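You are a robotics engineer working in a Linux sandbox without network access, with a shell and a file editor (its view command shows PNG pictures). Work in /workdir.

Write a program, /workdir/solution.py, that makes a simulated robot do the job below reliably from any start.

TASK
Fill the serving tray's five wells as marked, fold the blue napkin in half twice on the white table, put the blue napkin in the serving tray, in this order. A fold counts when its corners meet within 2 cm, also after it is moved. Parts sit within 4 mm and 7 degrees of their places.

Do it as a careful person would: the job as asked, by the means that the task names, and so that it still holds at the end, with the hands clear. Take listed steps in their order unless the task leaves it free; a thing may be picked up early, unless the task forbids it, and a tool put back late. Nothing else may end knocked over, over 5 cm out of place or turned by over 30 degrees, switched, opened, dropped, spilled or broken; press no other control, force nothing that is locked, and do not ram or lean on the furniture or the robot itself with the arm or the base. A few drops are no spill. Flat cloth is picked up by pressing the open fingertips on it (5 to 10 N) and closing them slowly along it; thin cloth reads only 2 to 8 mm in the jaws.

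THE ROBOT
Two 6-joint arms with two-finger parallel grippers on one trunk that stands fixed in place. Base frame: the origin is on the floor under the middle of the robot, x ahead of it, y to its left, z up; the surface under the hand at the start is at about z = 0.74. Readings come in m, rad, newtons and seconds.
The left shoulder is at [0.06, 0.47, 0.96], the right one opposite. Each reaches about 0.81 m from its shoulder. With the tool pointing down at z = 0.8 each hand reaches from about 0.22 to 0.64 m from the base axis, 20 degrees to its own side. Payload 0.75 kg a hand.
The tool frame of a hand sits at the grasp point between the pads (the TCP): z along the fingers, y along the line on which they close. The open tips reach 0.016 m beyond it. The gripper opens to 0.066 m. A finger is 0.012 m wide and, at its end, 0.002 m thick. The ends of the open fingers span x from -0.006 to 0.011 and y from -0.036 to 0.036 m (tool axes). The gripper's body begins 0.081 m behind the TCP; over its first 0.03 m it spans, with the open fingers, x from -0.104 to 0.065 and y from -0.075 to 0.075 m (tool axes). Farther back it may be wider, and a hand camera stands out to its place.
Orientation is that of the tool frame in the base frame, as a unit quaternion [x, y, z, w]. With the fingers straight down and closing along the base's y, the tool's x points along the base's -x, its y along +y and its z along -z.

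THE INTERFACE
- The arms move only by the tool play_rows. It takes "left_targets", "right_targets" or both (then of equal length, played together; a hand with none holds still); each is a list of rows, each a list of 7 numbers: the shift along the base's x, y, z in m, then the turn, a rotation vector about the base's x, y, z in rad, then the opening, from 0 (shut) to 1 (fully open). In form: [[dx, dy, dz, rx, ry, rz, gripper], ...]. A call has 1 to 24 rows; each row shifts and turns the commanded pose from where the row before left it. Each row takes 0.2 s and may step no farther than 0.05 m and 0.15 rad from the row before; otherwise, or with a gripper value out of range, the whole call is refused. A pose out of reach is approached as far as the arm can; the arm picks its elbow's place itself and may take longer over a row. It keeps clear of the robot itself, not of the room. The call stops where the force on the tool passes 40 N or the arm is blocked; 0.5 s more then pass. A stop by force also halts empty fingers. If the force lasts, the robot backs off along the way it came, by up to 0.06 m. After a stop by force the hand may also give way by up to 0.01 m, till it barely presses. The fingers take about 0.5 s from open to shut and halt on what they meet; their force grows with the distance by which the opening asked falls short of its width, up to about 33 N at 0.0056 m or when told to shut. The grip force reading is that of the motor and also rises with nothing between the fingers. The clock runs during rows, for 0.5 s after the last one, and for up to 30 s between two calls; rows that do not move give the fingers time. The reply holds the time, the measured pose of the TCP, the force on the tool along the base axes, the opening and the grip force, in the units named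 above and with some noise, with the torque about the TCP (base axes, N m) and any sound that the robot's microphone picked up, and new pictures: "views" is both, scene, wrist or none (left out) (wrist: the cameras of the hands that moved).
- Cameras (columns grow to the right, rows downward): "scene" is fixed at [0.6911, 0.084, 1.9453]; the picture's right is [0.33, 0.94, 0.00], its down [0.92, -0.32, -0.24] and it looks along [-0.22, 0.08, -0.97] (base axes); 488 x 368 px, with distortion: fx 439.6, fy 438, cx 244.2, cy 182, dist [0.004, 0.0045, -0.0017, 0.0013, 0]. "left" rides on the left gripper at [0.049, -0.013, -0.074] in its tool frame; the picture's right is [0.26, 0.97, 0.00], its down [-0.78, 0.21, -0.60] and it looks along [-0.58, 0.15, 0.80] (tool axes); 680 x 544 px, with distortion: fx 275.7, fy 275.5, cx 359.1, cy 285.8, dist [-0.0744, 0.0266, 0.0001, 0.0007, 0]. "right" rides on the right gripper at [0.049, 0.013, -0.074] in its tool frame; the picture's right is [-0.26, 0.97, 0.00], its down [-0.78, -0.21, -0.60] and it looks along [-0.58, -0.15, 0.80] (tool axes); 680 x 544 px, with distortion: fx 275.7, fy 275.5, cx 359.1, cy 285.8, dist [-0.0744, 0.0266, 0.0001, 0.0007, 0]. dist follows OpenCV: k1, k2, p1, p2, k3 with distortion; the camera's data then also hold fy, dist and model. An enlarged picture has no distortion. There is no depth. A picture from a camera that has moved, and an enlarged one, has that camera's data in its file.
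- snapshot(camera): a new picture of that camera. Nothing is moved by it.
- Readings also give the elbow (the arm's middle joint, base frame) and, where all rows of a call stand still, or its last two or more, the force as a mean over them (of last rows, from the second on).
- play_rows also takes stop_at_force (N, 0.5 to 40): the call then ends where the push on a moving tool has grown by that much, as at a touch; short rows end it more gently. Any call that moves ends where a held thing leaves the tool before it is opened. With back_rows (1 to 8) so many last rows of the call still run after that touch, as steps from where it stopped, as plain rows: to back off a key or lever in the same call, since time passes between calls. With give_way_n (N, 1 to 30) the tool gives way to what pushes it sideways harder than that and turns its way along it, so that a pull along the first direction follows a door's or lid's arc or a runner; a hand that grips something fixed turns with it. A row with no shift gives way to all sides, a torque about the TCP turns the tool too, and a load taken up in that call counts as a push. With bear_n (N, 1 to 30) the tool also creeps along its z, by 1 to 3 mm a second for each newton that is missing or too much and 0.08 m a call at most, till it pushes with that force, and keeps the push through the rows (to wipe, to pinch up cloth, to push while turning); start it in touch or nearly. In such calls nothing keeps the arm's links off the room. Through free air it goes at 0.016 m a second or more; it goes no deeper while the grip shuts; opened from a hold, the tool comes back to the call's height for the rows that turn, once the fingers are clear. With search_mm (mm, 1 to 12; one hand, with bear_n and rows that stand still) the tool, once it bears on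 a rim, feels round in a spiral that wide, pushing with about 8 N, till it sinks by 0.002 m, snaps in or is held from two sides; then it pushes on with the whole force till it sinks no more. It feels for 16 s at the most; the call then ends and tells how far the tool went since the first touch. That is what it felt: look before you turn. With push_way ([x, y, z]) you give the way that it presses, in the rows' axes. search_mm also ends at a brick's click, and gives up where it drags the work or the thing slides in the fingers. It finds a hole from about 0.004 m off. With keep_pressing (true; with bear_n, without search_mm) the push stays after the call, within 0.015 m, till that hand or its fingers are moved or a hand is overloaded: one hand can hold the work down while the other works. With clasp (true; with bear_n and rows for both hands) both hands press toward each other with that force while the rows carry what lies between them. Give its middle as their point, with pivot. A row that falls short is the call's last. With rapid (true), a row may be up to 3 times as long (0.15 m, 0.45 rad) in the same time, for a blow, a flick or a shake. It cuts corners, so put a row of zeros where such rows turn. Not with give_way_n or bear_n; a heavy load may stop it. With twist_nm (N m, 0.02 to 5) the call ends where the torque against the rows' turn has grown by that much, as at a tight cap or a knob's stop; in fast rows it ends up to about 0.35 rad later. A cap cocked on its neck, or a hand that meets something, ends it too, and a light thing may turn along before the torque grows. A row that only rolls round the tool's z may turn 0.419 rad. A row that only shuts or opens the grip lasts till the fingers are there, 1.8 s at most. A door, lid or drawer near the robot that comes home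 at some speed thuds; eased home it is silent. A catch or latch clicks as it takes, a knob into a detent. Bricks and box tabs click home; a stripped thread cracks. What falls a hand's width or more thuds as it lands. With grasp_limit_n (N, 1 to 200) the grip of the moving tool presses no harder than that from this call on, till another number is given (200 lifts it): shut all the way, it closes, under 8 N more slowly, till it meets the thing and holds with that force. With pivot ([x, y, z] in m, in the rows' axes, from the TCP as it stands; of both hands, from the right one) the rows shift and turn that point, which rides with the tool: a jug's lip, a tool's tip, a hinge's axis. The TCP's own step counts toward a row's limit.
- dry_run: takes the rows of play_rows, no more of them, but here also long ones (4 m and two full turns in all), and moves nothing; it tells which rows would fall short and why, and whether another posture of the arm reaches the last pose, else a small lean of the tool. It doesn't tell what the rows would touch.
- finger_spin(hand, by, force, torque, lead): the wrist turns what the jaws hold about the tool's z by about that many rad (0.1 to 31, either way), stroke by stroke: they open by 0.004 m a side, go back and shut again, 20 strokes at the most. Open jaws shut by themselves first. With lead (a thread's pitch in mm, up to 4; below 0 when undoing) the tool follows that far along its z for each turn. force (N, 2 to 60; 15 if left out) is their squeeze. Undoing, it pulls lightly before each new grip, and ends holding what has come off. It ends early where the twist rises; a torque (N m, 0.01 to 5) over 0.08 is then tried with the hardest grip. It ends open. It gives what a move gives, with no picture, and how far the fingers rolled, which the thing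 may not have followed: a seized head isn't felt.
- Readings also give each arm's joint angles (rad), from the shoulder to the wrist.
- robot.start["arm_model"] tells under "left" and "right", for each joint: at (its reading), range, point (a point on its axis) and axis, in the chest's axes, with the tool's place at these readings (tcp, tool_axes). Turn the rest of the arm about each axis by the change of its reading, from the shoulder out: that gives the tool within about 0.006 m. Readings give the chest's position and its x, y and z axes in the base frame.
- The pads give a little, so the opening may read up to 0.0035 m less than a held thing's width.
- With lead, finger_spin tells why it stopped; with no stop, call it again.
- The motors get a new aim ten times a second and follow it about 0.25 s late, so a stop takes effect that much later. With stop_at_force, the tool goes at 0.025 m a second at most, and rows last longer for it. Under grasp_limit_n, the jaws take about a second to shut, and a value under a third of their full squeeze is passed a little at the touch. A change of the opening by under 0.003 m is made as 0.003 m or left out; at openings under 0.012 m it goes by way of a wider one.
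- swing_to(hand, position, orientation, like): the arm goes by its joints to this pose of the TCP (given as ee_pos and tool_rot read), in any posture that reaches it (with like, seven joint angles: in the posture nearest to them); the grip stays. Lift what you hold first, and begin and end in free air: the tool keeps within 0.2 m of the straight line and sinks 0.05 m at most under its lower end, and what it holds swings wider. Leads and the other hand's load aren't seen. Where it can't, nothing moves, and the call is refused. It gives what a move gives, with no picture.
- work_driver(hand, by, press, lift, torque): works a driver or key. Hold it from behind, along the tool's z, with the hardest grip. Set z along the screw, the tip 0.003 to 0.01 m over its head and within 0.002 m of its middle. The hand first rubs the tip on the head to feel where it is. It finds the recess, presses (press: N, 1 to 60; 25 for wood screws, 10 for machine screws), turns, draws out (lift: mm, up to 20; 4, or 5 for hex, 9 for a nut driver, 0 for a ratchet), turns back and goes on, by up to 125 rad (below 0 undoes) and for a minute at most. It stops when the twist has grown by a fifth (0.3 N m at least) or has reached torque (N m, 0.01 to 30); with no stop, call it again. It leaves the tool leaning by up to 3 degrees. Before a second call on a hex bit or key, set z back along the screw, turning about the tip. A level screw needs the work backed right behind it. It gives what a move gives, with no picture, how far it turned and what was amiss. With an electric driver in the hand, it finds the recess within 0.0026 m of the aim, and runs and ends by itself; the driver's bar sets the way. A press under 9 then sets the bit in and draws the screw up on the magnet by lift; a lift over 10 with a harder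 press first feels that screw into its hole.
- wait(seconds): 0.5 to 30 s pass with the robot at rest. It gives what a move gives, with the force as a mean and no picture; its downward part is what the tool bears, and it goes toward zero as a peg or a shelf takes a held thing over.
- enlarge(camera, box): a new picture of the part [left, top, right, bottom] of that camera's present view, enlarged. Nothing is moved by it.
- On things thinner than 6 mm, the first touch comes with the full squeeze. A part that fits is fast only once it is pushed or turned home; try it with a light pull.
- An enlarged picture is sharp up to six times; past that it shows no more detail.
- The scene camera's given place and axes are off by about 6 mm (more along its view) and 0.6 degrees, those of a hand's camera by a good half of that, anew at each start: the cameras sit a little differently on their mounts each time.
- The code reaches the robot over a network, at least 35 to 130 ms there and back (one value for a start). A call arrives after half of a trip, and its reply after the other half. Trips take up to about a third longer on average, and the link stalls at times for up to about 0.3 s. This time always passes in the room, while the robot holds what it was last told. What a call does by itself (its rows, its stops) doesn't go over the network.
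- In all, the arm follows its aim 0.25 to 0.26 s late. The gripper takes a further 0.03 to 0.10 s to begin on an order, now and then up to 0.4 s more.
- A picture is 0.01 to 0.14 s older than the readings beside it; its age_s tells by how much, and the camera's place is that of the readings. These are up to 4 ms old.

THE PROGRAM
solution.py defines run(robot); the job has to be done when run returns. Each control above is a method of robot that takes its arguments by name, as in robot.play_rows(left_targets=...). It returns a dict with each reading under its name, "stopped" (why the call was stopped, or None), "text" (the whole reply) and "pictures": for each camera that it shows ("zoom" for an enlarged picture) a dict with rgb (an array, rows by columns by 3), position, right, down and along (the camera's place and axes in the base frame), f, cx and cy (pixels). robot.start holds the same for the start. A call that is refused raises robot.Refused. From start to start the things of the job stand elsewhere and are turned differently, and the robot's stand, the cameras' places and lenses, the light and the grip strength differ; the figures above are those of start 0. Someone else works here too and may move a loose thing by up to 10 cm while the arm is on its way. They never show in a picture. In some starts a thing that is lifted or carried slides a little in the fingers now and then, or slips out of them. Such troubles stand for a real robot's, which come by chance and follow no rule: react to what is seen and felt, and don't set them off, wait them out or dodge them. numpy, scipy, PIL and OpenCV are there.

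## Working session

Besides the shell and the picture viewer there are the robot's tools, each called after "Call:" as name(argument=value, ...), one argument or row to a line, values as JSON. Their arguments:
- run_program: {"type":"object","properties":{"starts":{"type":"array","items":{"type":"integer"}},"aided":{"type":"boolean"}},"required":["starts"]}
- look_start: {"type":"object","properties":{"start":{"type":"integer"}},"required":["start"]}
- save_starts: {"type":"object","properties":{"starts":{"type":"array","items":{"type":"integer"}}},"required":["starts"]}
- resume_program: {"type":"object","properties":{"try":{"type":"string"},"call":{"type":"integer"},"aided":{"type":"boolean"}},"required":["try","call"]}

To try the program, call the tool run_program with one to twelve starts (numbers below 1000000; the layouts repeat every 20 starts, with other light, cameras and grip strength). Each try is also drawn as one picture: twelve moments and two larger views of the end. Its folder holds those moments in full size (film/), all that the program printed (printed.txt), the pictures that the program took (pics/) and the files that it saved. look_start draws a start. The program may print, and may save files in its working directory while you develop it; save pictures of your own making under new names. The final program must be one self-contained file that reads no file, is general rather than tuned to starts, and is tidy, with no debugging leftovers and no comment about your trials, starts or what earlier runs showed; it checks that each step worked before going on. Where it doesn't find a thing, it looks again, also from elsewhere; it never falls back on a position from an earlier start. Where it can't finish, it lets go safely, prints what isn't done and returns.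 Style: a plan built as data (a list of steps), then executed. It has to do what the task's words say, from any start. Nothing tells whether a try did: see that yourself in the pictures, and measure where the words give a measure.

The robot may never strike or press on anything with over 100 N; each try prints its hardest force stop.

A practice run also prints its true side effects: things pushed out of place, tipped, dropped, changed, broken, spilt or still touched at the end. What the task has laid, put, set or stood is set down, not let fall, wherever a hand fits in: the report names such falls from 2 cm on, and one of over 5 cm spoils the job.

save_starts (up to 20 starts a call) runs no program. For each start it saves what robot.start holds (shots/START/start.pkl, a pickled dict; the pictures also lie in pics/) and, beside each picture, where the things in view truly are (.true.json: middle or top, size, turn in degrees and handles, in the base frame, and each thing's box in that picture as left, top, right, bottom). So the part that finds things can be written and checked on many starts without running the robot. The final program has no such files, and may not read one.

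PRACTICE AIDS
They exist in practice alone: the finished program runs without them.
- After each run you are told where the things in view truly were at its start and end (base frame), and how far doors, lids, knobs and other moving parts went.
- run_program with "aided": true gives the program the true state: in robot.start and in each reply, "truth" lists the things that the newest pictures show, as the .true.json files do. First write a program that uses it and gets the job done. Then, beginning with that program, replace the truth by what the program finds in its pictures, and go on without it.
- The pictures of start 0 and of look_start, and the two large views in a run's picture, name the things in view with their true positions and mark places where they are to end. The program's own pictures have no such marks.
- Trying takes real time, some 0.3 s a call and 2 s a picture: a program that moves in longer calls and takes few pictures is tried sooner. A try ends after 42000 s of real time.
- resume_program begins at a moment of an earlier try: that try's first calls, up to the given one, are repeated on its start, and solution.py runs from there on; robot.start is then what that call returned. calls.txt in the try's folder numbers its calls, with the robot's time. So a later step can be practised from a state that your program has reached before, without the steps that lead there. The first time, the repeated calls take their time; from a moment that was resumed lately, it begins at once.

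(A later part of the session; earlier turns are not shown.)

```bash
cd /workdir && cat src/f_fold.py
```

```text
# ---------------------------------------------------------------- taking hold of cloth

# A pinch: the tool's pose as the open fingertips meet the table, and how far the hand shifts while they shut.
Pinch = namedtuple("Pinch", "tool opening sweep")
X, Y = np.eye(3)[:2]
THINNEST_HOLD = 0.0011


def astride(arm, point, yaw, opening):
    """A pinch in which both fingers gather the cloth toward the point between them."""
    tool = tip_at(point, pointing_down(yaw))
    return Pinch(arm.leaning(tool, tool[:3, 1], 0.012), opening, np.zeros(3))


def nip(anchor, outward, opening, lean=0.0):
    """A pinch in which one finger stays on the cloth at the anchor and the other one sweeps the border up against it."""
    axes = pointing_down(heading(outward) - np.pi / 2, lean)
    middle = on_table(anchor) + outward * opening / 2 + UP * 0.006 * np.sin(lean)
    return Pinch(tip_at(middle, axes), opening, -outward * opening / 2)


def backed_off(arm, tool):
    return arm.leaning(raised(tool @ pose(-0.05 * UP), 0.045), tool[:3, 1], 0.006)


def press(body, edges, pinches, force, hover, **options):
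    """Presses the open fingertips on the cloth; False if the hand cameras do not find its edges where they were."""
    body.travel({arm: [cruising(arm, arm.tool), backed_off(arm, each.tool)] for arm, each in pinches.items()},
                {arm: each.opening for arm, each in pinches.items()}, views="wrist")
    goals = {}
    for arm, each in pinches.items():
        if arm.take_bearings(body.hand_view(arm), lambda eye: edges) is None:
            return False
        out = level(arm.bearing(each.tool[:3, 3]))
        give = np.r_[-(0.0015 + 0.00045 * force) * out, 0.016 * np.cross(UP, out)]
        goals[arm] = raised(nudged(each.tool, give, apply(each.tool, TIP)), hover)
    body.travel(goals)
    body.play({arm: [arm.reading_for(goal)] * (6 + int(hover / 0.003)) for arm, goal in goals.items()},
              bear_n=force, push_way=DOWN, views="wrist", **options)
    for arm, each in pinches.items(): note("pressed", arm.name, 1e3 * (apply(arm.tool, TIP) - apply(each.tool, TIP)), np.degrees(gap(each.tool, arm.tool)[3:]))
    return True


def lift_off(body, arms):
    body.move({arm: [raised(arm.tool, 0.025), backed_off(arm, arm.tool)] for arm in arms}, step=0.025)


def pinch(body, edges, pinches, force, hover):
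    """Shuts the pressed fingertips along the cloth; False, with the cloth smoothed again, if one has caught nothing."""
    def sweep(shares):
        widths = {arm: np.r_[np.linspace(each.opening, 0.013, 11), np.zeros(4)][shares] for arm, each in pinches.items()}
        ways = {arm: [pose(arm.aim[:3, 3] + each.sweep * (arm.opening - width) / each.opening, arm.aim) for width in widths[arm]]
                for arm, each in pinches.items()}
        body.play(ways, widths, bear_n=force, push_way=DOWN, views="wrist")

    if not press(body, edges, pinches, force, hover):
        return False
    sweep(np.arange(1, 15))
    for arm, each in pinches.items(): note("closed", arm.name, 1e3 * (apply(arm.tool, TIP) - apply(each.tool, TIP) - each.sweep), "WIDTH", round(1e3 * arm.width, 1))
    nap("closed")
    missed = [arm for arm in pinches if arm.width < THINNEST_HOLD]
    if missed:
        lift_off(body, missed)
        pinches = {arm: each for arm, each in pinches.items() if arm not in missed}
        if pinches:
            sweep(np.arange(10, -1, -1))
            lift_off(body, pinches)
    return not missed


def check_hold(arms):
    if min(arm.width for arm in arms) < THINNEST_HOLD:
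        raise Trouble("the napkin has slipped out of the fingers")


def let_go(body, arm, outward, opening):
    """Opens the hand so that the finger on the cloth's side stays and the held tail can fall outward; then lifts it."""
    apart = arm.tool[:3, 1] * np.sign(arm.tool[:3, 1] @ outward)
    widths = np.linspace(0.014, opening, 4)
    tools = [pose(arm.tool[:3, 3] + apart * width / 2, arm.tool) for width in widths]
    body.play({arm: [arm.reading_for(tool) for tool in tools]}, {arm: widths}, views="wrist")
    nap("opened")
    body.move({arm: [arm.leaning(raised(tools[-1], height), spare=0.004) for height in (0.03, 0.08)]}, step=0.02, views="wrist")


# ---------------------------------------------------------------- the first fold

CREASE_X, HANGING = 0.364, 0.1575
SCOOP_WAYS = np.radians([-42, -50, -86])
SCOOP_LEAN, SCOOP_OPENING, HOLD_LEAN = np.radians(57), 0.055, np.radians(47)


def scooping(tip, way, lean, opening):
    """The tool with one finger under the other and the lower one's tip at this point, leant along the heading way."""
    tilt = turn(np.cross(level(way), UP) * lean)
    return tip_at(tip + tilt @ level(way) * opening / 2, tilt @ pointing_down(way - np.pi / 2))


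def lower_tip(arm):
    return apply(arm.tool, TIP - Y * arm.width / 2)


def draw_clear(body, tray, cloth):
    """Draws the open napkin to the right if it lies too near the tray for the left hand; True if it lay clear."""
    arm, (frame, _) = body.right, cloth.box()
    side = cloth.border(frame[:3, 3], frame[:3, 1])
    hand = apply(astride(body.left, side - 0.024 * frame[:3, 1], heading(-frame[:3, 1]), 0.05).tool, hand_points(0.05))
    for way in np.arange(0, 0.12, 0.01):
        if min(tray.clearance(points - way * Y) for points in (hand, cloth.outline)) > 0.018 + 0.015 * (way > 0):
            break
    note("draw clear", way)
    hold = astride(arm, cloth.border(frame[:3, 3], -frame[:3, 1]) + 0.035 * frame[:3, 1], heading(frame[:3, 1]), 0.062)
    if way and press(body, cloth.edges, {arm: hold}, 4, 0.01):
        body.play({arm: straight(arm.aim, pose(arm.aim[:3, 3] - (way + 0.008) * Y, arm.aim), 0.006)}, bear_n=4, push_way=DOWN)
        lift_off(body, [arm])
    return not way


def take_sides(body, tray, weave):
    """Pinches the open napkin at the middles of its left and right side; returns the two pinches."""
    left, right = body.left, body.right
    for attempt in range(5):
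        park(body, body.arms.values(), attempt % 2)
        try:
            cloth = see_napkin(body, 0.0015)
            if attempt < 3 and not draw_clear(body, tray, cloth):
                continue
            weave.learn(cloth); map_truth(weave)
        except Trouble:
            continue
        points = {left: weave.at(V["shift"], HALF_SIDE - 0.024), right: weave.at(0, 0.018 - HALF_SIDE)}
        line = points[left] - points[right]
        pinches = {arm: astride(arm, point, heading(line * arm.hand), 0.047) for arm, point in points.items()}
        if pinch(body, cloth.edges, pinches, 4, 0.01):
            return pinches
    raise Trouble("the open napkin is not found or not caught")


def crease_end(arm, tray):
    """How far to the left the folded napkin can be held, with room for the hand to lie low along its end."""
    def hand(ahead, way, lean=SCOOP_LEAN, opening=SCOOP_OPENING):
        tool = scooping(np.array([CREASE_X + ahead, 0.17 * ahead, TABLE_Z + 0.004]), way, lean, opening)
        return apply(tool, np.r_[hand_points(opening), arm.wrist + grid(*[[-0.04, 0, 0.04]] * 3)])

    points = np.concatenate([hand(0, SCOOP_WAYS[0]), hand(0.04, SCOOP_WAYS[1]), hand(0.085, SCOOP_WAYS[1]),
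                             *[hand(0.13, way) for way in np.linspace(*SCOOP_WAYS[1:], 4)], hand(0.13, SCOOP_WAYS[2], HOLD_LEAN, 0)])
    return next((y for y in np.arange(0.045, -0.04, -0.005) if tray.clearance(points + y * Y) > 0.016), -0.04)


def fold_once(body, tray, weave):
    """Hangs the napkin by the middles of its sides and lays it down doubled, with the crease toward the robot.

    The left hand turns its wrist over on the way, and stays with its lower finger under the crease's end.
    """
    left, right = body.left, body.right
    spots = {arm: each.tool for arm, each in take_sides(body, tray, weave).items()}
    origin = flat(apply(spots[left], TIP), heading(apply(spots[left], TIP) - apply(spots[right], TIP)) - np.pi / 2)
    left_y = crease_end(left, tray); note("left_y", left_y)

    def hands(frame):
        return {arm: arm.leaning(frame @ inverse(origin) @ spot, spare=0.012) for arm, spot in spots.items()}

    def above(ahead, height, roll=0.0):
        return pose([CREASE_X + ahead, left_y, TABLE_Z + height] + left.shift * [1, 1, 0], turn(-Y * roll))

    body.travel({arm: raised(arm.tool, 0.04) for arm in spots}, step=0.02)
    run = 1.18 * HANGING + 0.03
    top, start = pose(origin[:3, 3] - 0.02 * X + UP * (HANGING + 0.024), origin), above(run, HANGING + 0.024, 0.13)
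    poses = [hands(frame) for frame in [between(origin, top, 0.5), top] + [between(top, start, k / 4) for k in range(1, 5)]]
    body.move({arm: [each[arm] for each in poses] for arm in spots}, step=0.025, rest=2, views="wrist")
    nap("hanging")
    check_hold(spots)
    frames = [start]
    for frame in (above(run / 2 + 0.015, HANGING / 2 + 0.02, 0.2), above(0.03, 0.018, 0.26), above(0, 0.009, 0.26)):
        frames += straight(frames[-1], frame, 0.018)
    poses = [hands(frame) for frame in frames]
    tips = np.array([apply(each[left], TIP) for each in poses])
    last = left.reading_for(scooping(tips[-1], SCOOP_WAYS[0], np.radians(44), 0), -1)
    tips += np.linspace(apply(left.aim, TIP) - tips[0], apply(last, TIP) - tips[-1], len(tips))
    wrist = left.angles_for(last, -1)[3:]
    way = left.wrist_way(left.angles_for(left.aim), [wrist[0], 0.2, wrist[2]], [tips[0]] * 10)
    body.play({left: way + way[-1:]})
    over = left.wrist_way(left.angles_for(way[-1], 1), [wrist[0], -0.2, wrist[2]], [tips[0]] * 2)[-1]
    body.swing(left, over, -1)
    way = left.wrist_way(left.angles_for(over, -1), wrist, tips[1:])
    body.play({left: way + way[-1:], right: [right.reading_for(each[right]) for each in poses[1:]]}, views="wrist")
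    nap("laid")
    check_hold(spots)
    if left.angles[4] > 0:
        raise Trouble("the left wrist did not stay turned over")
    body.move({right: raised(right.tool, 0.003)}, {right: 0.02}, rest=1)
    away = [hands(above(*place))[right] for place in ((-0.022, 0.02, 0.13), (-0.03, 0.05), (-0.02, 0.1))]
    body.move({right: away}, step=0.025)
    strip = see_strip(body, weave)
    spread("fold1", weave.frame)
    sides = apply(inverse(weave.frame), [strip.border(weave.at(0.06, y), way * weave.frame[:3, 0]) for y in (-0.14, 0.1) for way in (-1, 1)])
    note("sides", ints(sides[:, 0]))
    if np.ptp(sides[:, 0]) > HALF_SIDE + 0.035:
        raise Trouble("the corners of the first fold do not meet")


def see_strip(body, weave):
    """Looks at the napkin folded once, with the right hand out of the way, and finds the frame of its upper layer."""
    for place in (0, 1):
        park(body, [body.right], place)
        try:
            strip = see_napkin(body, 0.0035)
            frame, sides = strip.box()
            weave.follow(strip, frame @ pose([sides[0] / 2 - HALF_SIDE - 0.004, 0, 0]), lambda threads: threads[:, 0] > 0.05)
            return strip
        except Trouble:
            if place:
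                raise


def flat_edges(strip, weave, left_end):
    """The edges of the upper layer's squares where it lies flat, up to this far to the left."""
    local = apply(inverse(weave.frame), strip.edges.points)
    return strip.edges[(local[:, 0] > 0.04) & (local[:, 1] < left_end)]


# ---------------------------------------------------------------- the second fold

def take_open_corner(body, tray, weave):
    """Slides the left hand's lower finger along under the strip's end and shuts on both layers near the open corner.

    The right hand holds the strip down meanwhile.
    """
    arm, opening = body.left, SCOOP_OPENING
    for attempt in range(3):
        strip = see_strip(body, weave)
        pin = astride(body.right, weave.at(0.1, -0.03), heading(weave.frame[:3, 1]), 0.06)
        if not V["pin"] or press(body, flat_edges(strip, weave, 0.13), {body.right: pin}, V["pin"], 0.012, keep_pressing=True):
            break
    frame = weave.frame
    first, (plough, last) = SCOOP_WAYS[0], SCOOP_WAYS[1:] + heading(frame[:3, 0])
    start = lower_tip(arm)
    low = on_table(start) + UP * V["low"] + 0.006 * level(first)
    goal = weave.at(HALF_SIDE - V["from"], HALF_SIDE - V["depth"]) + UP * V["low"]
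    state("pinned", arm, low, frame)
    shares = np.linspace(0.2, 1, 5)
    tools = [scooping(start + (low - start) * share, first, np.radians(44 + 13 * share ** 2), opening * share) for share in shares]
    body.play({arm: [arm.reading_for(tool) for tool in tools + tools[-1:]]}, {arm: [0.0, *np.maximum(opening * shares, 0.013)]}, views="wrist")
    state("open", arm, low, frame)
    arm.correct()
    turned = low + 0.3 * (goal - low) + 0.35 * frame[:3, 1] * ((goal - low) @ frame[:3, 1])
    tools = [scooping(low + share * (turned - low), first + share * (plough - first), SCOOP_LEAN, opening) for share in shares]
    body.glide(arm, tools + [scooping(tip, plough, SCOOP_LEAN, opening) for tip in ((turned + goal) / 2, goal)], 0.008, views="wrist")
    state("slid", arm, goal, frame)
    body.glide(arm, [scooping(goal, way, SCOOP_LEAN, opening) for way in np.linspace(plough, last, 8)[1:]], 0.01, views="wrist")
    state("round", arm, goal, frame)
    widths, shares = [*np.linspace(opening, 0.013, 5)[1:], 0.0, 0.0, 0.0], [0.3, 0.55, 0.8, 1, 1, 1, 1]
    tools = [scooping(goal + UP * share * (0.011 - V["low"]), last, SCOOP_LEAN + share * (HOLD_LEAN - SCOOP_LEAN), width)
             for share, width in zip(shares, widths)]
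    body.play({arm: [arm.reading_for(tool) for tool in tools]}, {arm: widths}, views="wrist")
    state("shut", arm, goal, frame)
    if V["pin"]: lift_off(body, [body.right])
    check_hold([arm])


def take_closed_corner(body, weave):
    """Nips the crease's left end with the right hand; returns the strip, and where the nipped place lay."""
    for depth in V["deep"] + np.array([0, 0.006, 0.012]):
        strip = see_strip(body, weave)
        across, along = weave.frame[:3, 0], weave.frame[:3, 1]
        anchor = strip.border(weave.at(0, HALF_SIDE - 0.045), -across) + V["across"] * across + (0.045 - depth) * along
        state("seen", body.left, weave.at(HALF_SIDE, HALF_SIDE), weave.frame)
        hold = nip(anchor, level(heading(along) + np.radians(32)), depth + 0.023, np.radians(44))
        if pinch(body, flat_edges(strip, weave, 0.12), {body.right: hold}, 3, 0.016):
            return anchor
    raise Trouble("the napkin's closed corner is not caught")


def fold_again(body, tray, weave):
    """Lifts the strip's left end by both corners, draws the strip along, and lays that end over on the other one."""
    left, right = body.left, body.right
    tips = {right: take_closed_corner(body, weave), left: on_table(apply(left.tool, TIP))}
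    across = weave.frame[:3, 0]
    held = weave.at(HALF_SIDE, HALF_SIDE) - tips[left]; note("held", ints(held @ weave.frame[:3, :3]))
    origin = flat(tips[left], heading(across))
    holds = {arm: inverse(origin) @ tip_at(tip + (arm is right) * 0.002 * across, arm.tool) for arm, tip in tips.items()}

    def carry(frames, step, **options):
        body.travel({arm: [arm.leaning(frame @ hold, spare=0.004) for frame in frames] for arm, hold in holds.items()}, step=step, **options)
        hands(body)
        check_hold(holds)

    def laid(back, height):
        return flat(weave.at(HALF_SIDE, -HALF_SIDE), heading(weave.frame[:3, 0])) @ pose([-held @ across, V["tail"] + back, height])

    carry([origin @ pose([0, 0, 0.05])], 0.02, views="wrist")
    top = pose([origin[0, 3], 0.14 + left.shift[1], TABLE_Z + 0.19])
    carry([origin @ pose([0, 0.01, 0.11]), top], 0.025, views="wrist")
    drawn = see_napkin(body, 0.0035)
    end = drawn.outline[drawn.outline[:, 1] < drawn.outline[:, 1].min() + 0.06]
    guess = flat([end[:, 0].max() - HALF_SIDE - 0.003, end[:, 1].min() + HALF_SIDE + 0.005], 0.0)
    weave.follow(drawn, guess, lambda threads: (threads[:, 0] > 0.05) & (threads[:, 1] < -0.06))
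    state("drawn", left, weave.at(HALF_SIDE, -HALF_SIDE), weave.frame)
    carry([top @ pose([0, -0.045, -0.012]), laid(0.075, 0.115), laid(0.035, 0.07)], 0.02)
    carry([laid(0.012, 0.033), laid(0, 0.014)], 0.012, views="both")
    state("laid", left, weave.at(HALF_SIDE, -HALF_SIDE), weave.frame)
    let_go(body, right, -weave.frame[:3, 1], V["open_r"])
    park(body, [right])
    let_go(body, left, -weave.frame[:3, 1], 0.046)
    spread("left off", weave.frame)
    body.move({left: left.leaning(top @ holds[left], spare=0.004)})
    body.swing(left, left.reading_for(pose([0.36, 0.25, 1.0], pointing_down(-1.6)), 1), 1)
    under = weave.at(np.array([0, HALF_SIDE]), -HALF_SIDE)
    see_square(body, weave, 0.0)
    misses = weave.at(np.array([0, -HALF_SIDE]), HALF_SIDE) - under
    say("FOLD2 misses closed, open", ints(misses[:, :2]))
    if np.linalg.norm(misses, axis=1).max() > 0.035:
        raise Trouble("the corners of the second fold do not meet")


def see_square(body, weave, floor):
    """Looks at the napkin folded twice, with the hands out of the way, and finds the frame of its upper layer."""
    for place in (0, 1):
        park(body, body.arms.values(), place)
        try:
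            square = see_napkin(body, floor + 0.007)
            frame, sides = square.box()
            guess = frame @ pose([sides[0] / 2 - HALF_SIDE - 0.005, HALF_SIDE + 0.005 - sides[1] / 2, 0], turn(np.pi * UP))
            weave.follow(square, guess, lambda threads: (threads[:, 0] < -0.05) & (threads[:, 1] > 0.05))
            return square
        except Trouble as t:
            note("see_square", t)
            if place:
                raise
```

```bash
cd /workdir && cat src/g_carry.py src/z_dev.py dev/e17.py dev/build.sh
```

```text
# ---------------------------------------------------------------- laying the napkin in the tray

SPINE_HOLD, TOWED_LENGTH = 0.04, 0.135


def towing(start, end):
    """Frames for a hand that tows a flat thing from lying behind the frame start to lying behind the frame end."""
    tails = [apply(start, -TOWED_LENGTH * Y), apply(end, -(TOWED_LENGTH + 0.06) * Y)]
    length = np.linalg.norm(tails[1] - tails[0])
    curve = CubicHermiteSpline([0, length], tails, [start[:3, 1], end[:3, 1]])
    frames = [flat(curve(way), heading(curve(way, 1)) - np.pi / 2) @ pose(TOWED_LENGTH * Y) for way in np.arange(0.006, length, 0.012)]
    return frames + straight(frames[-1], end, 0.012)


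def towing_heights(tray, frames):
    """How high the napkin's leading edge has to be at each frame to pass over the rim and the parts."""
    ways = np.r_[0, np.cumsum(np.linalg.norm(np.diff([frame[:3, 3] for frame in frames], axis=0), axis=1))]
    needs = np.full(len(frames), 0.062)
    for index, frame in enumerate(frames):
        for part in tray.tops:
            aside, ahead, height = apply(inverse(frame), tray.top(part)[:3, 3])
            if abs(aside) < 0.095 + part.radius and abs(ahead) < 0.025 + part.radius:
                needs[index] = max(needs[index], height + 0.04)
    heights = (needs - 0.7 * abs(ways - ways[:, None])).max(1)
    return np.minimum(heights, np.minimum(0.035 + 1.2 * ways, FLOOR_TOP + 0.012 + 0.9 * (ways[-1] - ways)))


def bay_frame(tray):
    """The frame of the napkin's place in the tray, with y along the side of the tray that runs to the left."""
    middle, yaw = apply(tray.frame, BAY_MIDDLE), heading(tray.frame[:3, 0])
    frame = flat(middle, wrap(4 * yaw) / 4)
    if tray.frame[:3, 1] @ frame[:3, 1] < -0.7:
        return flat(middle + 0.035 * tray.frame[:3, 0], wrap(4 * yaw) / 4)
    return frame


def lay_in_tray(body, tray, weave):
    """Nips the folded napkin by its spine, lifts that over the rim and tows the rest after it into the tray."""
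    arm = body.left
    for attempt in range(3):
        tray.survey(body)
        square = see_square(body, weave, 0.0); spread("before carry", weave.frame)
        frame, sides = square.box(); note("stack", ints(frame[:2, 3]), ints(sides), np.degrees(heading(frame[:3, 0])))
        ahead = -weave.frame[:3, 1]
        anchor = square.border(frame[:3, 3], ahead, 0.03) - (SPINE_HOLD + 0.005 * attempt) * ahead
        hold = nip(anchor, ahead, 0.058 + 0.003 * attempt)
        hold = hold._replace(tool=arm.leaning(hold.tool, hold.tool[:3, 1], 0.012))
        if pinch(body, square.edges[(square.edges.points - anchor) @ ahead < -0.01], {arm: hold}, 4, 0.022):
            break
    else:
        raise Trouble("the folded napkin is not caught")
    start = flat(apply(arm.tool, TIP), heading(ahead) - np.pi / 2)
    frames = towing(start, bay_frame(tray) @ pose(Y * ((anchor - frame[:3, 3]) @ ahead + V["more"])))
    tools = [arm.leaning(tip_at(apply(each, UP * height), each @ pose(axes=pointing_down(0))), spare=0.008)
             for each, height in zip(frames, towing_heights(tray, frames))]
    note("room", round(1e3 * min(tray.clearance(apply(tool, hand_points(0))) for tool in tools[:-3])), ints(towing_heights(tray, frames)))
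    tools = [raised(arm.tool, 0.02)] + tools
    for way in np.array_split(np.arange(len(tools)), 4):
        body.travel({arm: [tools[index] for index in way]}, step=0.02, views="both"); spread("towing")
        check_hold([arm])
    let_go(body, arm, frames[-1][:3, 1], 0.045)


def check_tray(body, tray, weave):
    """Looks whether the parts are still in their wells and the napkin lies flat within the rim."""
    tray.survey(body)
    square = see_square(body, weave, FLOOR_TOP); spread("END", weave.frame)
    local = apply(inverse(tray.frame), square.outline) - BAY_MIDDLE
    say("FINAL seated", len(tray.seated), "margins", ints(BAY_HALF + local.min(0)[:2]), ints(BAY_HALF - local.max(0)[:2]), "sides", ints(square.box()[1]))
    if len(tray.seated) < len(PARTS):
        raise Trouble("a part has left its well")
    if (abs(local[:, :2]) - BAY_HALF).max() > 0.015:
        raise Trouble("the napkin lies over the tray's rim")


# ---------------------------------------------------------------- the plan

Step = namedtuple("Step", "what action things")


def make_plan():
    weave = Weave()
    return [Step("find the tray and its parts", get_bearings, ()),
            *[Step(f"stand the {part.name} in its well", fill_well, (part,)) for part in PARTS],
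            Step("fold the napkin in half", fold_once, (weave,)),
            Step("take the folded napkin's open corner", take_open_corner, (weave,)),
            Step("fold the napkin in half again", fold_again, (weave,)),
            Step("lay the napkin in the tray", lay_in_tray, (weave,)),
            Step("check the filled tray", check_tray, (weave,))]


# ---- development aids
import time, os, pickle
np.set_printoptions(precision=1, suppress=True, linewidth=200)
T0 = time.time()
CALLS = [0]
TRUTH = {}
LOG = open("log.txt", "w") if "runs" in os.getcwd() else None
def say(*a): print(*a, file=LOG, flush=True)
def note(*a): say("   ", *a)
def trace(body, reply, plans):
    odd = [l for l in reply["text"].split("\n") if not l.startswith(("left_", "right_", "chest", "t:")) and "joints allow" not in l]
    o = f'[{CALLS[0]}] t={reply["t"]:.1f} ({time.time()-T0:.0f})'
    for arm in plans: o += f' | {arm.name[0]} {1e3*arm.tool[:3,3]} e{1e3*gap(arm.aim,arm.reading)[:3]} F{arm.force.round()} w{1e3*arm.width:.1f}'
    say(o, *odd, reply["stopped"] or "")
class Spy:
    def __init__(s, robot):
        s._r = robot; s.start = robot.start; s.Refused = robot.Refused; s.log = [("start", {}, robot.start)]; s._see(robot.start)
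    def _see(s, r):
        seen = set()
        for t in r.get("truth") or []:
            if t["name"] not in seen: TRUTH[t["name"]] = t; seen.add(t["name"])
    def __getattr__(s, name):
        def call(**k):
            r = getattr(s._r, name)(**k); CALLS[0] += 1; s._see(r)
            if LOG: pickle.dump((name, k, {a: b for a, b in r.items() if a != "pictures"}), open("calls.pkl", "ab"))
            return r
        return call
def nap(tag=""):
    t = TRUTH.get("blue napkin")
    if t is None: return
    c = np.array(t["own_corners"]); d = lambda i, j: round(1e3 * np.linalg.norm(c[i] - c[j]))
    say("    NAPKIN", tag, (1e3 * c).round().astype(int).tolist(), t["top_z"], t["lies_open"], "d03 d12 d01 d23 d02 d13", d(0, 3), d(1, 2), d(0, 1), d(2, 3), d(0, 2), d(1, 3)); return c
def start_number():
    import re
    return int(re.search(r"start(\d+)", os.getcwd()).group(1))
V = {}
SEEN = [np.eye(3)[:2]]
def corners(): return np.array(TRUTH["blue napkin"]["own_corners"])
def seen_corners():
    c = corners(); return np.c_[np.c_[c[:, :2], np.ones(4)] @ SEEN[0].T, c[:, 2]]
def similar(a, b):
    a, b = a @ [1, 1j], b @ [1, 1j]; k = np.vdot(a - a.mean(), b - b.mean()) / np.vdot(a - a.mean(), a - a.mean()); t = b.mean() - k * a.mean()
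    return np.array([[k.real, -k.imag, t.real], [k.imag, k.real, t.imag]])
def map_truth(weave):
    if not TRUTH: return
    seen = weave.at(HALF_SIDE * np.array([-1, -1, 1, 1]), HALF_SIDE * np.array([1, -1, -1, 1]))[:, :2]
    SEEN[0] = similar(corners()[:, :2], seen)
    note("truth map residual", 1e3 * (seen_corners()[:, :2] - seen).ravel())
def ints(x): return np.round(1e3 * np.asarray(x)).astype(int).tolist()
def state(tag, arm, goal, frame):
    if not TRUTH: return
    axes = frame[:3, :3].T
    say("AT", tag, "tip off", ints(axes @ (lower_tip(arm) - goal)), "corners from goal", ints((seen_corners() - on_table(goal)) @ axes.T), "top", TRUTH["blue napkin"]["top_z"], "w", round(1e3 * arm.width, 1))
def spread(tag, frame=np.eye(4)):
    if not TRUTH: return
    c = seen_corners(); w = np.linalg.norm(c[:, None] - c, axis=2).max()
    say("SPREAD", tag, round(1e3 * w), ints((c - on_table(c[1:3].mean(0))) @ frame[:3, :3]), "at", ints(c[1:3].mean(0)[:2]), "top", TRUTH["blue napkin"]["top_z"], TRUTH["blue napkin"]["lies_open"])
def hands(body):
    B = np.r_[HAND_BOXES, [[[-0.027, -0.06, -0.068], [0.027, 0.06, -0.04]]]]; P = np.concatenate([grid(*np.linspace(lo, hi, 5).T) for lo, hi in B]); a, b = body.left.tool, body.right.tool
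    note("hands", round(1e3 * min(box_distance(apply(inverse(a) @ b, P), B), box_distance(apply(inverse(b) @ a, P), B))), ints(apply(b, TIP) - apply(a, TIP)), np.degrees(body.left.angles[3:]).round(), np.degrees(body.right.angles[3:]).round())
def run(robot):
    try: trial(robot)
    except Trouble as t: say("TROUBLE", t)
    except Exception:
        import traceback; say("CRASH", traceback.format_exc())
        if LOG is None: raise
STARTS = [0, 1, 3, 4, 6, 7, 9, 10, 14, 17, 18, 19]
def trial(robot):
    s = start_number(); body = Body(Spy(robot)); k = STARTS.index(s % 20); tray = Tray()
    V.update({"shift": (0.0, -0.003)[k % 2], "pin": (3, 3, 5, 3, 3, 0)[k % 6], "low": (0.005, 0.007, 0.005, 0.007, 0.005, 0.004)[k % 6], "from": 0.042, "depth": 0.023,
              "deep": (0.026, 0.031)[k // 2 % 2], "across": (0.016, 0.02)[k // 4 % 2], "tail": 0.034, "open_r": 0.044, "more": 0.005})
    say("VARIANT", V)
    for step in make_plan():
        say("STEP", step.what, CALLS[0])
        try: step.action(body, tray, *step.things)
        except Trouble as t:
            if step.action is not fill_well: raise
            say("TROUBLE", t)
    say("DONE")
#!/bin/bash
cd /workdir; cat src/[a-y]_*.py src/z_dev.py "$@" > solution.py; python3 -m py_compile solution.py && python3 -c "
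import runpy; m=runpy.run_path('solution.py'); assert 'run' in m and 'trial' in m; print('built')"
```

```bash
cd /workdir && cat src/a_geom.py src/c_cloth_see.py
```

```text
"""Fills the serving tray's wells, folds the napkin twice and lays it in the tray."""
import re
from collections import namedtuple

import cv2
import numpy as np
from scipy import ndimage
from scipy.interpolate import CubicHermiteSpline
from scipy.optimize import least_squares
from scipy.spatial.transform import Rotation

HANDS = ("left", "right")
UP = np.array([0.0, 0.0, 1.0])
TABLE_Z = 0.74


# ---------------------------------------------------------------- geometry

def turn(vector):
    return Rotation.from_rotvec(vector).as_matrix()


def turn_vector(matrix):
    return Rotation.from_matrix(matrix[:3, :3]).as_rotvec()


def pose(position=(0, 0, 0), axes=None):
    result = np.eye(4)
    result[:3, 3] = position
    if axes is not None:
        result[:3, :3] = axes[:3, :3]
    return result


def inverse(frame):
    return pose(-frame[:3, :3].T @ frame[:3, 3], frame[:3, :3].T)


def apply(frame, points):
    return np.asarray(points, float) @ frame[:3, :3].T + frame[:3, 3]


def nudged(frame, step, pivot=None):
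    """The frame shifted by step[:3] and turned by step[3:] about the pivot (default: its origin)."""
    pivot = frame[:3, 3] if pivot is None else pivot
    rotation = turn(step[3:6])
    return pose(pivot + step[:3] + rotation @ (frame[:3, 3] - pivot), rotation @ frame[:3, :3])


def gap(frame, other):
    """The step that takes the frame to the other one."""
    return np.r_[other[:3, 3] - frame[:3, 3], turn_vector(other[:3, :3] @ frame[:3, :3].T)]


def unit(vectors):
    return vectors / (np.linalg.norm(vectors, axis=-1, keepdims=True) + 1e-12)


def heading(vector):
    return np.arctan2(vector[1], vector[0])


def level(angle):
    return np.array([np.cos(angle), np.sin(angle), 0.0])


def wrap(angle):
    return (angle + np.pi) % (2 * np.pi) - np.pi


def pointing_down(yaw, lean=0.0):
    """Tool axes with the hand camera facing along yaw and the fingers leaning that way."""
    return turn(UP * yaw) @ turn([0, -lean, 0]) @ np.diag([-1.0, 1.0, -1.0])


def grid(*axes):
    return np.stack(np.meshgrid(*axes, indexing="ij"), -1).reshape(-1, len(axes))


# ---------------------------------------------------------------- pictures

class View:
    """A picture together with its lens and the place of its camera."""

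    def __init__(self, picture):
        self.rgb = np.asarray(picture["rgb"], np.float32)
        self.size = np.array(self.rgb.shape[1::-1])
        axes = np.stack([picture["right"], picture["down"], picture["along"]], 1)
        self.camera = pose(picture["position"], Rotation.from_matrix(axes).as_matrix())
        self.focal = np.array([picture["f"], picture.get("fy", picture["f"])])
        self.middle = np.array([picture["cx"], picture["cy"]])
        self.dist = np.array(picture.get("dist", np.zeros(5)), float)
        self.hidden = np.zeros(self.rgb.shape[:2], np.uint8)
        self.white = np.percentile(self.rgb[::4, ::4, 1], 95)
        self._blurred = {}

    def project(self, points, camera=None):
        local = apply(inverse(self.camera if camera is None else camera), points)
        return self.pixels(local)

    def pixels(self, local):
        depth = np.maximum(local[..., 2], 0.3 * np.linalg.norm(local, axis=-1))
        x, y = local[..., 0] / depth, local[..., 1] / depth
        k1, k2, p1, p2, k3 = self.dist
        r = x * x + y * y
        gain = 1 + r * (k1 + r * (k2 + r * k3))
        bent = np.stack([x * gain + 2 * p1 * x * y + p2 * (r + 2 * x * x),
                         y * gain + p1 * (r + 2 * y * y) + 2 * p2 * x * y], -1)
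        return bent * self.focal + self.middle

    def on_plane(self, pixels, height, camera=None):
        camera = self.camera if camera is None else camera
        flat = (np.asarray(pixels, float).reshape(-1, 1, 2) - self.middle) / self.focal
        flat = cv2.undistortPoints(flat, np.eye(3), self.dist).reshape(-1, 2)
        rays = np.c_[flat, np.ones(len(flat))] @ camera[:3, :3].T
        return camera[:3, 3] + rays * ((height - camera[2, 3]) / rays[:, 2:])

    def sees(self, pixels, margin=3):
        inside = ((pixels > margin) & (pixels < self.size - 1 - margin)).all(-1)
        index = np.clip(pixels, 0, self.size - 1).astype(int)
        return inside & (self.hidden[index[..., 1], index[..., 0]] == 0)

    def colour(self, pixels, blur=0.7):
        if blur not in self._blurred:
            self._blurred[blur] = cv2.GaussianBlur(self.rgb, (0, 0), blur)
        return sample(self._blurred[blur], pixels)


def sample(image, pixels):
    """The image's values at these pixel positions, interpolated."""
    flat = np.asarray(pixels, np.float32).reshape(-1, 2)
    padded = np.pad(flat, ((0, -len(flat) % 1024 or 1024 * (len(flat) == 0)), (0, 0))).reshape(-1, 1024, 2)
    values = cv2.remap(image, padded, None, cv2.INTER_LINEAR, borderMode=cv2.BORDER_REPLICATE)
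    return values.reshape(-1, *image.shape[2:])[:len(flat)].reshape(*np.shape(pixels)[:-1], *image.shape[2:])


class Edges:
    """Points on a thing's edges, each with its direction and its look.

    A look is the change of log colour from the edge's left to its right, then the least brightness of its lighter
    side as a share of the picture's white.
    """

    def __init__(self, points=(), tangents=(), looks=()):
        self.points, self.tangents = np.reshape(points, (-1, 3)), np.reshape(tangents, (-1, 3))
        self.looks = np.reshape(looks, (-1, 4))

    def __len__(self):
        return len(self.points)

    def __add__(self, other):
        return Edges(np.r_[self.points, other.points], np.r_[self.tangents, other.tangents],
                     np.r_[self.looks, other.looks])

    def __getitem__(self, index):
        return Edges(self.points[index], self.tangents[index], self.looks[index])

    def moved(self, frame):
        return Edges(apply(frame, self.points), self.tangents @ frame[:3, :3].T, self.looks)

    @staticmethod
    def line(start, end, look, count):
        start, end = np.array(start, float), np.array(end, float)
        shares = (np.arange(count)[:, None] + 1) / (count + 1)
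        return Edges(start + shares * (end - start), [unit(end - start)] * count, [look] * count)

    @staticmethod
    def circle(middle, radius, look, count):
        angles = np.arange(count) * 2 * np.pi / count
        radial = np.stack([np.cos(angles), np.sin(angles), 0 * angles], 1)
        return Edges(middle + radius * radial, np.cross(UP, radial), [look] * count)

    def in_picture(self, view, camera):
        """Pixel positions, and the unit normals that point to each edge's right."""
        pixels = view.project(self.points, camera)
        along = unit(view.project(self.points + 1e-4 * self.tangents, camera) - pixels)
        return pixels, np.stack([-along[:, 1], along[:, 0]], 1)


def likeness(view, left, right, looks):
    """Near 1 where the colours left and right of an edge have the expected look, 0 or less where they don't."""
    seen, expected = np.log((right + 8) / (left + 8)), looks[..., :3]
    dot = np.einsum("...i,...i", seen, expected)
    power = (expected ** 2).sum(-1)
    astray = np.maximum(np.einsum("...i,...i", seen, seen) - dot ** 2 / power, 0) / power
    score = np.clip(dot / power, -0.3, 1.0) - 1.5 * np.minimum(np.sqrt(astray), 0.4) * (dot > 0)
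    light = np.maximum(left[..., 1], right[..., 1]) >= looks[..., 3] * view.white
    return np.where(light, score, np.minimum(score, 0))


def locate_edges(view, edges, camera, radius):
    """Where each edge lies in the picture, sought along its normal; also which were in view and which were found."""
    pixels, normals = edges.in_picture(view, camera)
    offsets = np.arange(-radius - 2, radius + 2.01, 0.5)
    colours = view.colour(pixels[:, None] + normals[:, None] * offsets[:, None])
    score = likeness(view, colours[:, :-8], colours[:, 8:], edges.looks[:, None])
    slope = np.maximum(((colours[:, 6:-2] - colours[:, 2:-6]) * unit(edges.looks[:, None, :3])).sum(-1), 0)
    offsets = offsets[4:-4]
    merit = np.maximum(score, 0) * np.sqrt(slope) * np.exp(-0.5 * (offsets / (radius + 1)) ** 2)
    best = merit.argmax(1)
    near = slope * (abs(offsets - offsets[best][:, None]) <= 2)
    weights = np.maximum(near - 0.6 * near.max(1, keepdims=True), 0) + 1e-9 * (offsets == offsets[best][:, None])
    shift = (weights * offsets).sum(1) / weights.sum(1)
    visible = view.sees(pixels + 3 * normals) & view.sees(pixels - 3 * normals)
    found = visible & (score[np.arange(len(best)), best] > 0.25) & (abs(shift) < radius - 0.25)
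    return pixels + normals * shift[:, None], normals, visible, found


class Fit:
    """Parameters refined till a model's edges lie on those of a picture.

    edges_at(parameters) gives the edges and camera_at(parameters) the camera's pose among them. The parameters are
    scaled so that each is expected to be about 1 or less, and are held toward zero by that much.
    """

    def __init__(self, view, edges_at, camera_at, guess, radii=(8, 5, 3, 3)):
        x = np.array(guess, float)
        for radius in radii:
            targets, normals, visible, found = locate_edges(view, edges_at(x), camera_at(x), radius)

            def misfit(y):
                return ((view.project(edges_at(y).points, camera_at(y)) - targets) * normals).sum(1)[found]

            errors = misfit(x)
            slopes = np.stack([(misfit(x + 1e-3 * row) - errors) * 1e3 for row in np.eye(len(x))], 1)
            for _ in range(4):
                weights = 1 / (1 + (errors / (0.25 * radius)) ** 2) / 1.5 ** 2
                normal = slopes.T @ (slopes * weights[:, None]) + np.eye(len(x))
                x -= np.linalg.solve(normal, slopes.T @ (weights * errors) + x)
                errors = misfit(x)
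        self.x, self.covariance = x, np.linalg.inv(normal)
        self.count = int((abs(errors) < 1.2).sum())
        self.share = self.count / max(visible.sum(), 1)


def best_camera(view, edges, camera, pivot, steps, width):
    """Of the camera's poses after these steps about the pivot, the one under which the edges match best."""
    edges = edges[view.sees(view.project(edges.points, camera), -20)]
    if len(edges) < 10:
        return camera
    edges = edges[::len(edges) // 200 + 1]
    _, normals = edges.in_picture(view, camera)
    scores = []
    for chunk in np.array_split(steps, len(steps) // 400 + 1):
        turns = Rotation.from_rotvec(chunk[:, 3:]).as_matrix()
        places = pivot + chunk[:, :3] + turns @ (camera[:3, 3] - pivot)
        pixels = view.pixels((edges.points - places[:, None]) @ (turns @ camera[:3, :3]))
        left, right = (view.colour(pixels + side * width * normals, width / 2) for side in (-1, 1))
        scores.append((likeness(view, left, right, edges.looks) * view.sees(pixels)).sum(1))
    return nudged(camera, steps[np.concatenate(scores).argmax()], pivot)


# ---------------------------------------------------------------- seeing the napkin

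CHECK_LOOK = (0.85, 0.52, 0.17, 0.25)
CHECK_PITCH, STRIPE, CHECKS = 0.0603, 0.0133, 6
HALF_SIDE = CHECKS * CHECK_PITCH / 2
WORK_AREA = ((0.16, -0.42), (0.86, 0.62))


class Map:
    """A picture redrawn as seen from straight above, on a level plane; rows run along x and columns along y."""

    def __init__(self, view, low, high, height, cell=0.001):
        self.low, self.cell, self.height = np.array(low[:2], float), cell, height
        axes = [np.arange(a, b, cell) for a, b in zip(low[:2], high[:2])]
        self.points = grid(*axes, [height]).reshape(len(axes[0]), len(axes[1]), 3)
        pixels = view.project(self.points)
        self.seen = view.sees(pixels, 0)
        self.rgb = view.colour(pixels, 0.5) * self.seen[..., None]
        bright = self.rgb[self.seen] if self.seen.any() else np.ones((1, 3))
        self.white = np.median(bright[bright.min(1) >= np.percentile(bright.min(1), 85)], 0)
        self.shade = self.rgb / np.maximum(self.white, 1)

    def place(self, columns_rows):
        cells = np.asarray(columns_rows, float).reshape(-1, 2)[:, ::-1]
        return np.c_[self.low + cells * self.cell, np.full(len(cells), self.height)]

    def cells(self, points):
        return ((np.asarray(points)[..., :2] - self.low) / self.cell)[..., ::-1]

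    def blueness(self):
        red, _, blue = np.moveaxis(self.shade, -1, 0)
        return (blue - red) / (blue + red + 0.1)


def check_edges(plan):
    """The outlines of the napkin's dark squares."""
    dark = plan.blueness() > 0.27
    red = cv2.GaussianBlur(plan.shade[..., 0], (0, 0), 0.8)
    slope = np.stack(np.gradient(cv2.GaussianBlur(red, (0, 0), 1.2))[::-1], -1)
    edges = Edges()
    for outline in cv2.findContours(dark.astype(np.uint8), cv2.RETR_LIST, cv2.CHAIN_APPROX_NONE)[0]:
        if cv2.contourArea(outline) * plan.cell ** 2 < 4e-4:
            continue
        cells = outline[::8, 0].astype(np.float32)
        outward = unit(sample(slope, cells))
        offsets = np.arange(-4, 4.1, 0.25)
        rise = np.maximum(np.gradient(sample(red, cells[:, None] + outward[:, None] * offsets[:, None]), axis=1), 0)
        weights = np.maximum(rise - 0.5 * rise.max(1, keepdims=True), 0) + 1e-9
        cells = cells + outward * ((weights * offsets).sum(1) / weights.sum(1))[:, None]
        across = np.c_[outward[:, ::-1], np.zeros(len(cells))]
        edges += Edges(plan.place(cells), np.cross(UP, across), [CHECK_LOOK] * len(cells))[rise.sum(1) > 0.2]
    return edges


def flat(point, yaw):
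    """A frame on the table."""
    return pose([point[0], point[1], TABLE_Z], turn(UP * yaw))


def on_table(points):
    return points * [1, 1, 0] + UP * TABLE_Z


def rigid_fit(points, places):
    """The level shift and turn that take the points closest to the places."""
    a, b = points - points.mean(0), places - places.mean(0)
    rotation = turn(UP * np.arctan2(np.cross(a, b)[:, 2].sum(), (a * b)[:, :2].sum()))
    return pose(places.mean(0) - rotation @ points.mean(0), rotation)


class Cloth:
    """What a picture shows of the napkin: its outline, the middles of its whole dark squares, and their edges."""

    def __init__(self, view, height, area):
        self.plan = plan = Map(view, *area, height)
        self.blue = blue = cv2.GaussianBlur(plan.blueness(), (0, 0), 1.0) * (plan.shade[..., 2] > 0.3)
        squares = cv2.morphologyEx((blue > 0.27).astype(np.uint8), cv2.MORPH_OPEN, np.ones((5, 5)))
        cloth = cv2.morphologyEx((blue > 0.045) * cv2.dilate(squares, np.ones((45, 45))), cv2.MORPH_CLOSE, np.ones((5, 5)))
        labels, count = ndimage.label(cv2.morphologyEx(cloth, cv2.MORPH_OPEN, np.ones((3, 3))))
        darks = ndimage.sum(blue > 0.27, labels, np.arange(count + 1))
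        if darks[1:].max(initial=0) * plan.cell ** 2 < 0.003:
            raise Trouble("the napkin is not in sight")
        mask = ndimage.binary_fill_holes(labels == 1 + darks[1:].argmax())
        self.outline = plan.place(cv2.findContours(mask.astype(np.uint8), cv2.RETR_EXTERNAL, cv2.CHAIN_APPROX_NONE)[0][0])
        self.share = mask.sum() * plan.cell ** 2 / (2 * HALF_SIDE) ** 2
        self.edges = check_edges(plan)
        red = cv2.GaussianBlur(plan.shade[..., 0], (0, 0), 0.8)
        dark = mask & (red < (np.median(red[mask & (blue > 0.27)]) + np.median(red[mask & (blue < 0.2)])) / 2)
        dark = cv2.morphologyEx(dark.astype(np.uint8), cv2.MORPH_OPEN, np.ones((7, 7)))
        _, _, stats, middles = cv2.connectedComponentsWithStats(dark)
        sizes = stats[:, cv2.CC_STAT_AREA] * (plan.cell / (CHECK_PITCH - STRIPE)) ** 2
        self.squares = plan.place(middles[(sizes > 0.8) & (sizes < 1.25)])

    def box(self):
        """The frame of the smallest rectangle round the outline, turned by 45 degrees at most, and its sides."""
        corners = cv2.boxPoints(cv2.minAreaRect(self.outline[:, :2].astype(np.float32)))
        frame = flat(corners.mean(0), wrap(4 * heading(corners[1] - corners[0])) / 4)
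        return frame, np.ptp(apply(inverse(frame), self.outline), axis=0)[:2]

    def border(self, point, outward, width=0.015):
        """The outline's outermost place on the line through the point."""
        offsets = self.outline - point
        reach = offsets[abs(offsets @ np.cross(UP, outward)) < width] @ outward
        if not len(reach):
            raise Trouble("the napkin's border is hidden")
        return point + outward * np.median(reach[reach > reach.max() - 0.006])

    def blueness_at(self, points):
        return sample(self.blue, self.plan.cells(points))


class Weave:
    """The napkin's own shape, taken while it lies open: where its threads run, in a frame at its middle.

    Once it is folded, the frame is that of the layer which was last seen on top.
    """

    def __init__(self):
        self.frame, self.threads, self.squares, self.weights = np.eye(4), None, None, None

    def learn(self, cloth):
        frame, _ = cloth.box()
        if len(cloth.squares) < 30:
            raise Trouble("the napkin is not seen lying open")
        local = apply(inverse(frame), cloth.squares)[:, :2]
        index = np.round((local - (local.min(0) + local.max(0)) / 2) / CHECK_PITCH - 0.5) + 0.5
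        self.threads = np.c_[index * CHECK_PITCH, np.zeros(len(index))]
        for axis, way in enumerate(np.eye(3)[:2]):
            beyond = [cloth.squares[index[:, axis] * side > 2] + side * CHECK_PITCH / 2 * frame[:3, axis] for side in (-1, 1)]
            low, high = (np.median(cloth.blueness_at(points)) for points in beyond)
            self.threads += np.sign(low - high) * STRIPE / 2 * way
        self.frame = rigid_fit(self.threads, cloth.squares)
        self.squares = apply(inverse(self.frame), cloth.squares)
        nearness = self.nearness(self.threads)
        self.weights = np.linalg.solve(nearness + 0.01 * np.eye(len(nearness)), self.squares - self.threads)

    def nearness(self, threads):
        distances = np.linalg.norm(np.reshape(threads, (-1, 1, 3)) - self.threads, axis=2)
        return np.exp(-0.5 * (distances / 0.08) ** 2)

    def at(self, along, across):
        """Where the point lies that is that far from the middle, counted along the threads."""
        threads = np.stack(np.broadcast_arrays(along, across, 0.0), -1)
        return on_table(apply(self.frame, threads + (self.nearness(threads) @ self.weights).reshape(threads.shape)))

    def follow(self, cloth, guess, uppermost):
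        """Finds the frame of the part that is uppermost (a test on thread places), from a guess."""
        own = self.squares[uppermost(self.threads)]
        for reach in (0.029, 0.015, 0.006):
            distances = np.linalg.norm(apply(guess, own)[:, None] - cloth.squares, axis=2)
            matched = distances.min(1, initial=1) < reach
            if matched.sum() < max(2, len(own) / 2):
                raise Trouble("the napkin's top layer does not lie flat")
            guess = rigid_fit(own[matched], cloth.squares[distances.argmin(1)[matched]])
        self.frame = guess


def see_napkin(body, height):
    """The napkin in an enlarged scene picture, taken to lie at this height over the table."""
    outline = Cloth(body.scene_view(), TABLE_Z + height, WORK_AREA).outline[:, :2]
    middle, half = (outline.min(0) + outline.max(0)) / 2, np.maximum(np.ptp(outline, axis=0) / 2 + 0.04, 0.2)
    view = body.scene_view(grid(*np.transpose([middle - half, middle + half]), [TABLE_Z]))
    return Cloth(view, TABLE_Z + height, (middle - half - 0.05, middle + half + 0.05))
```

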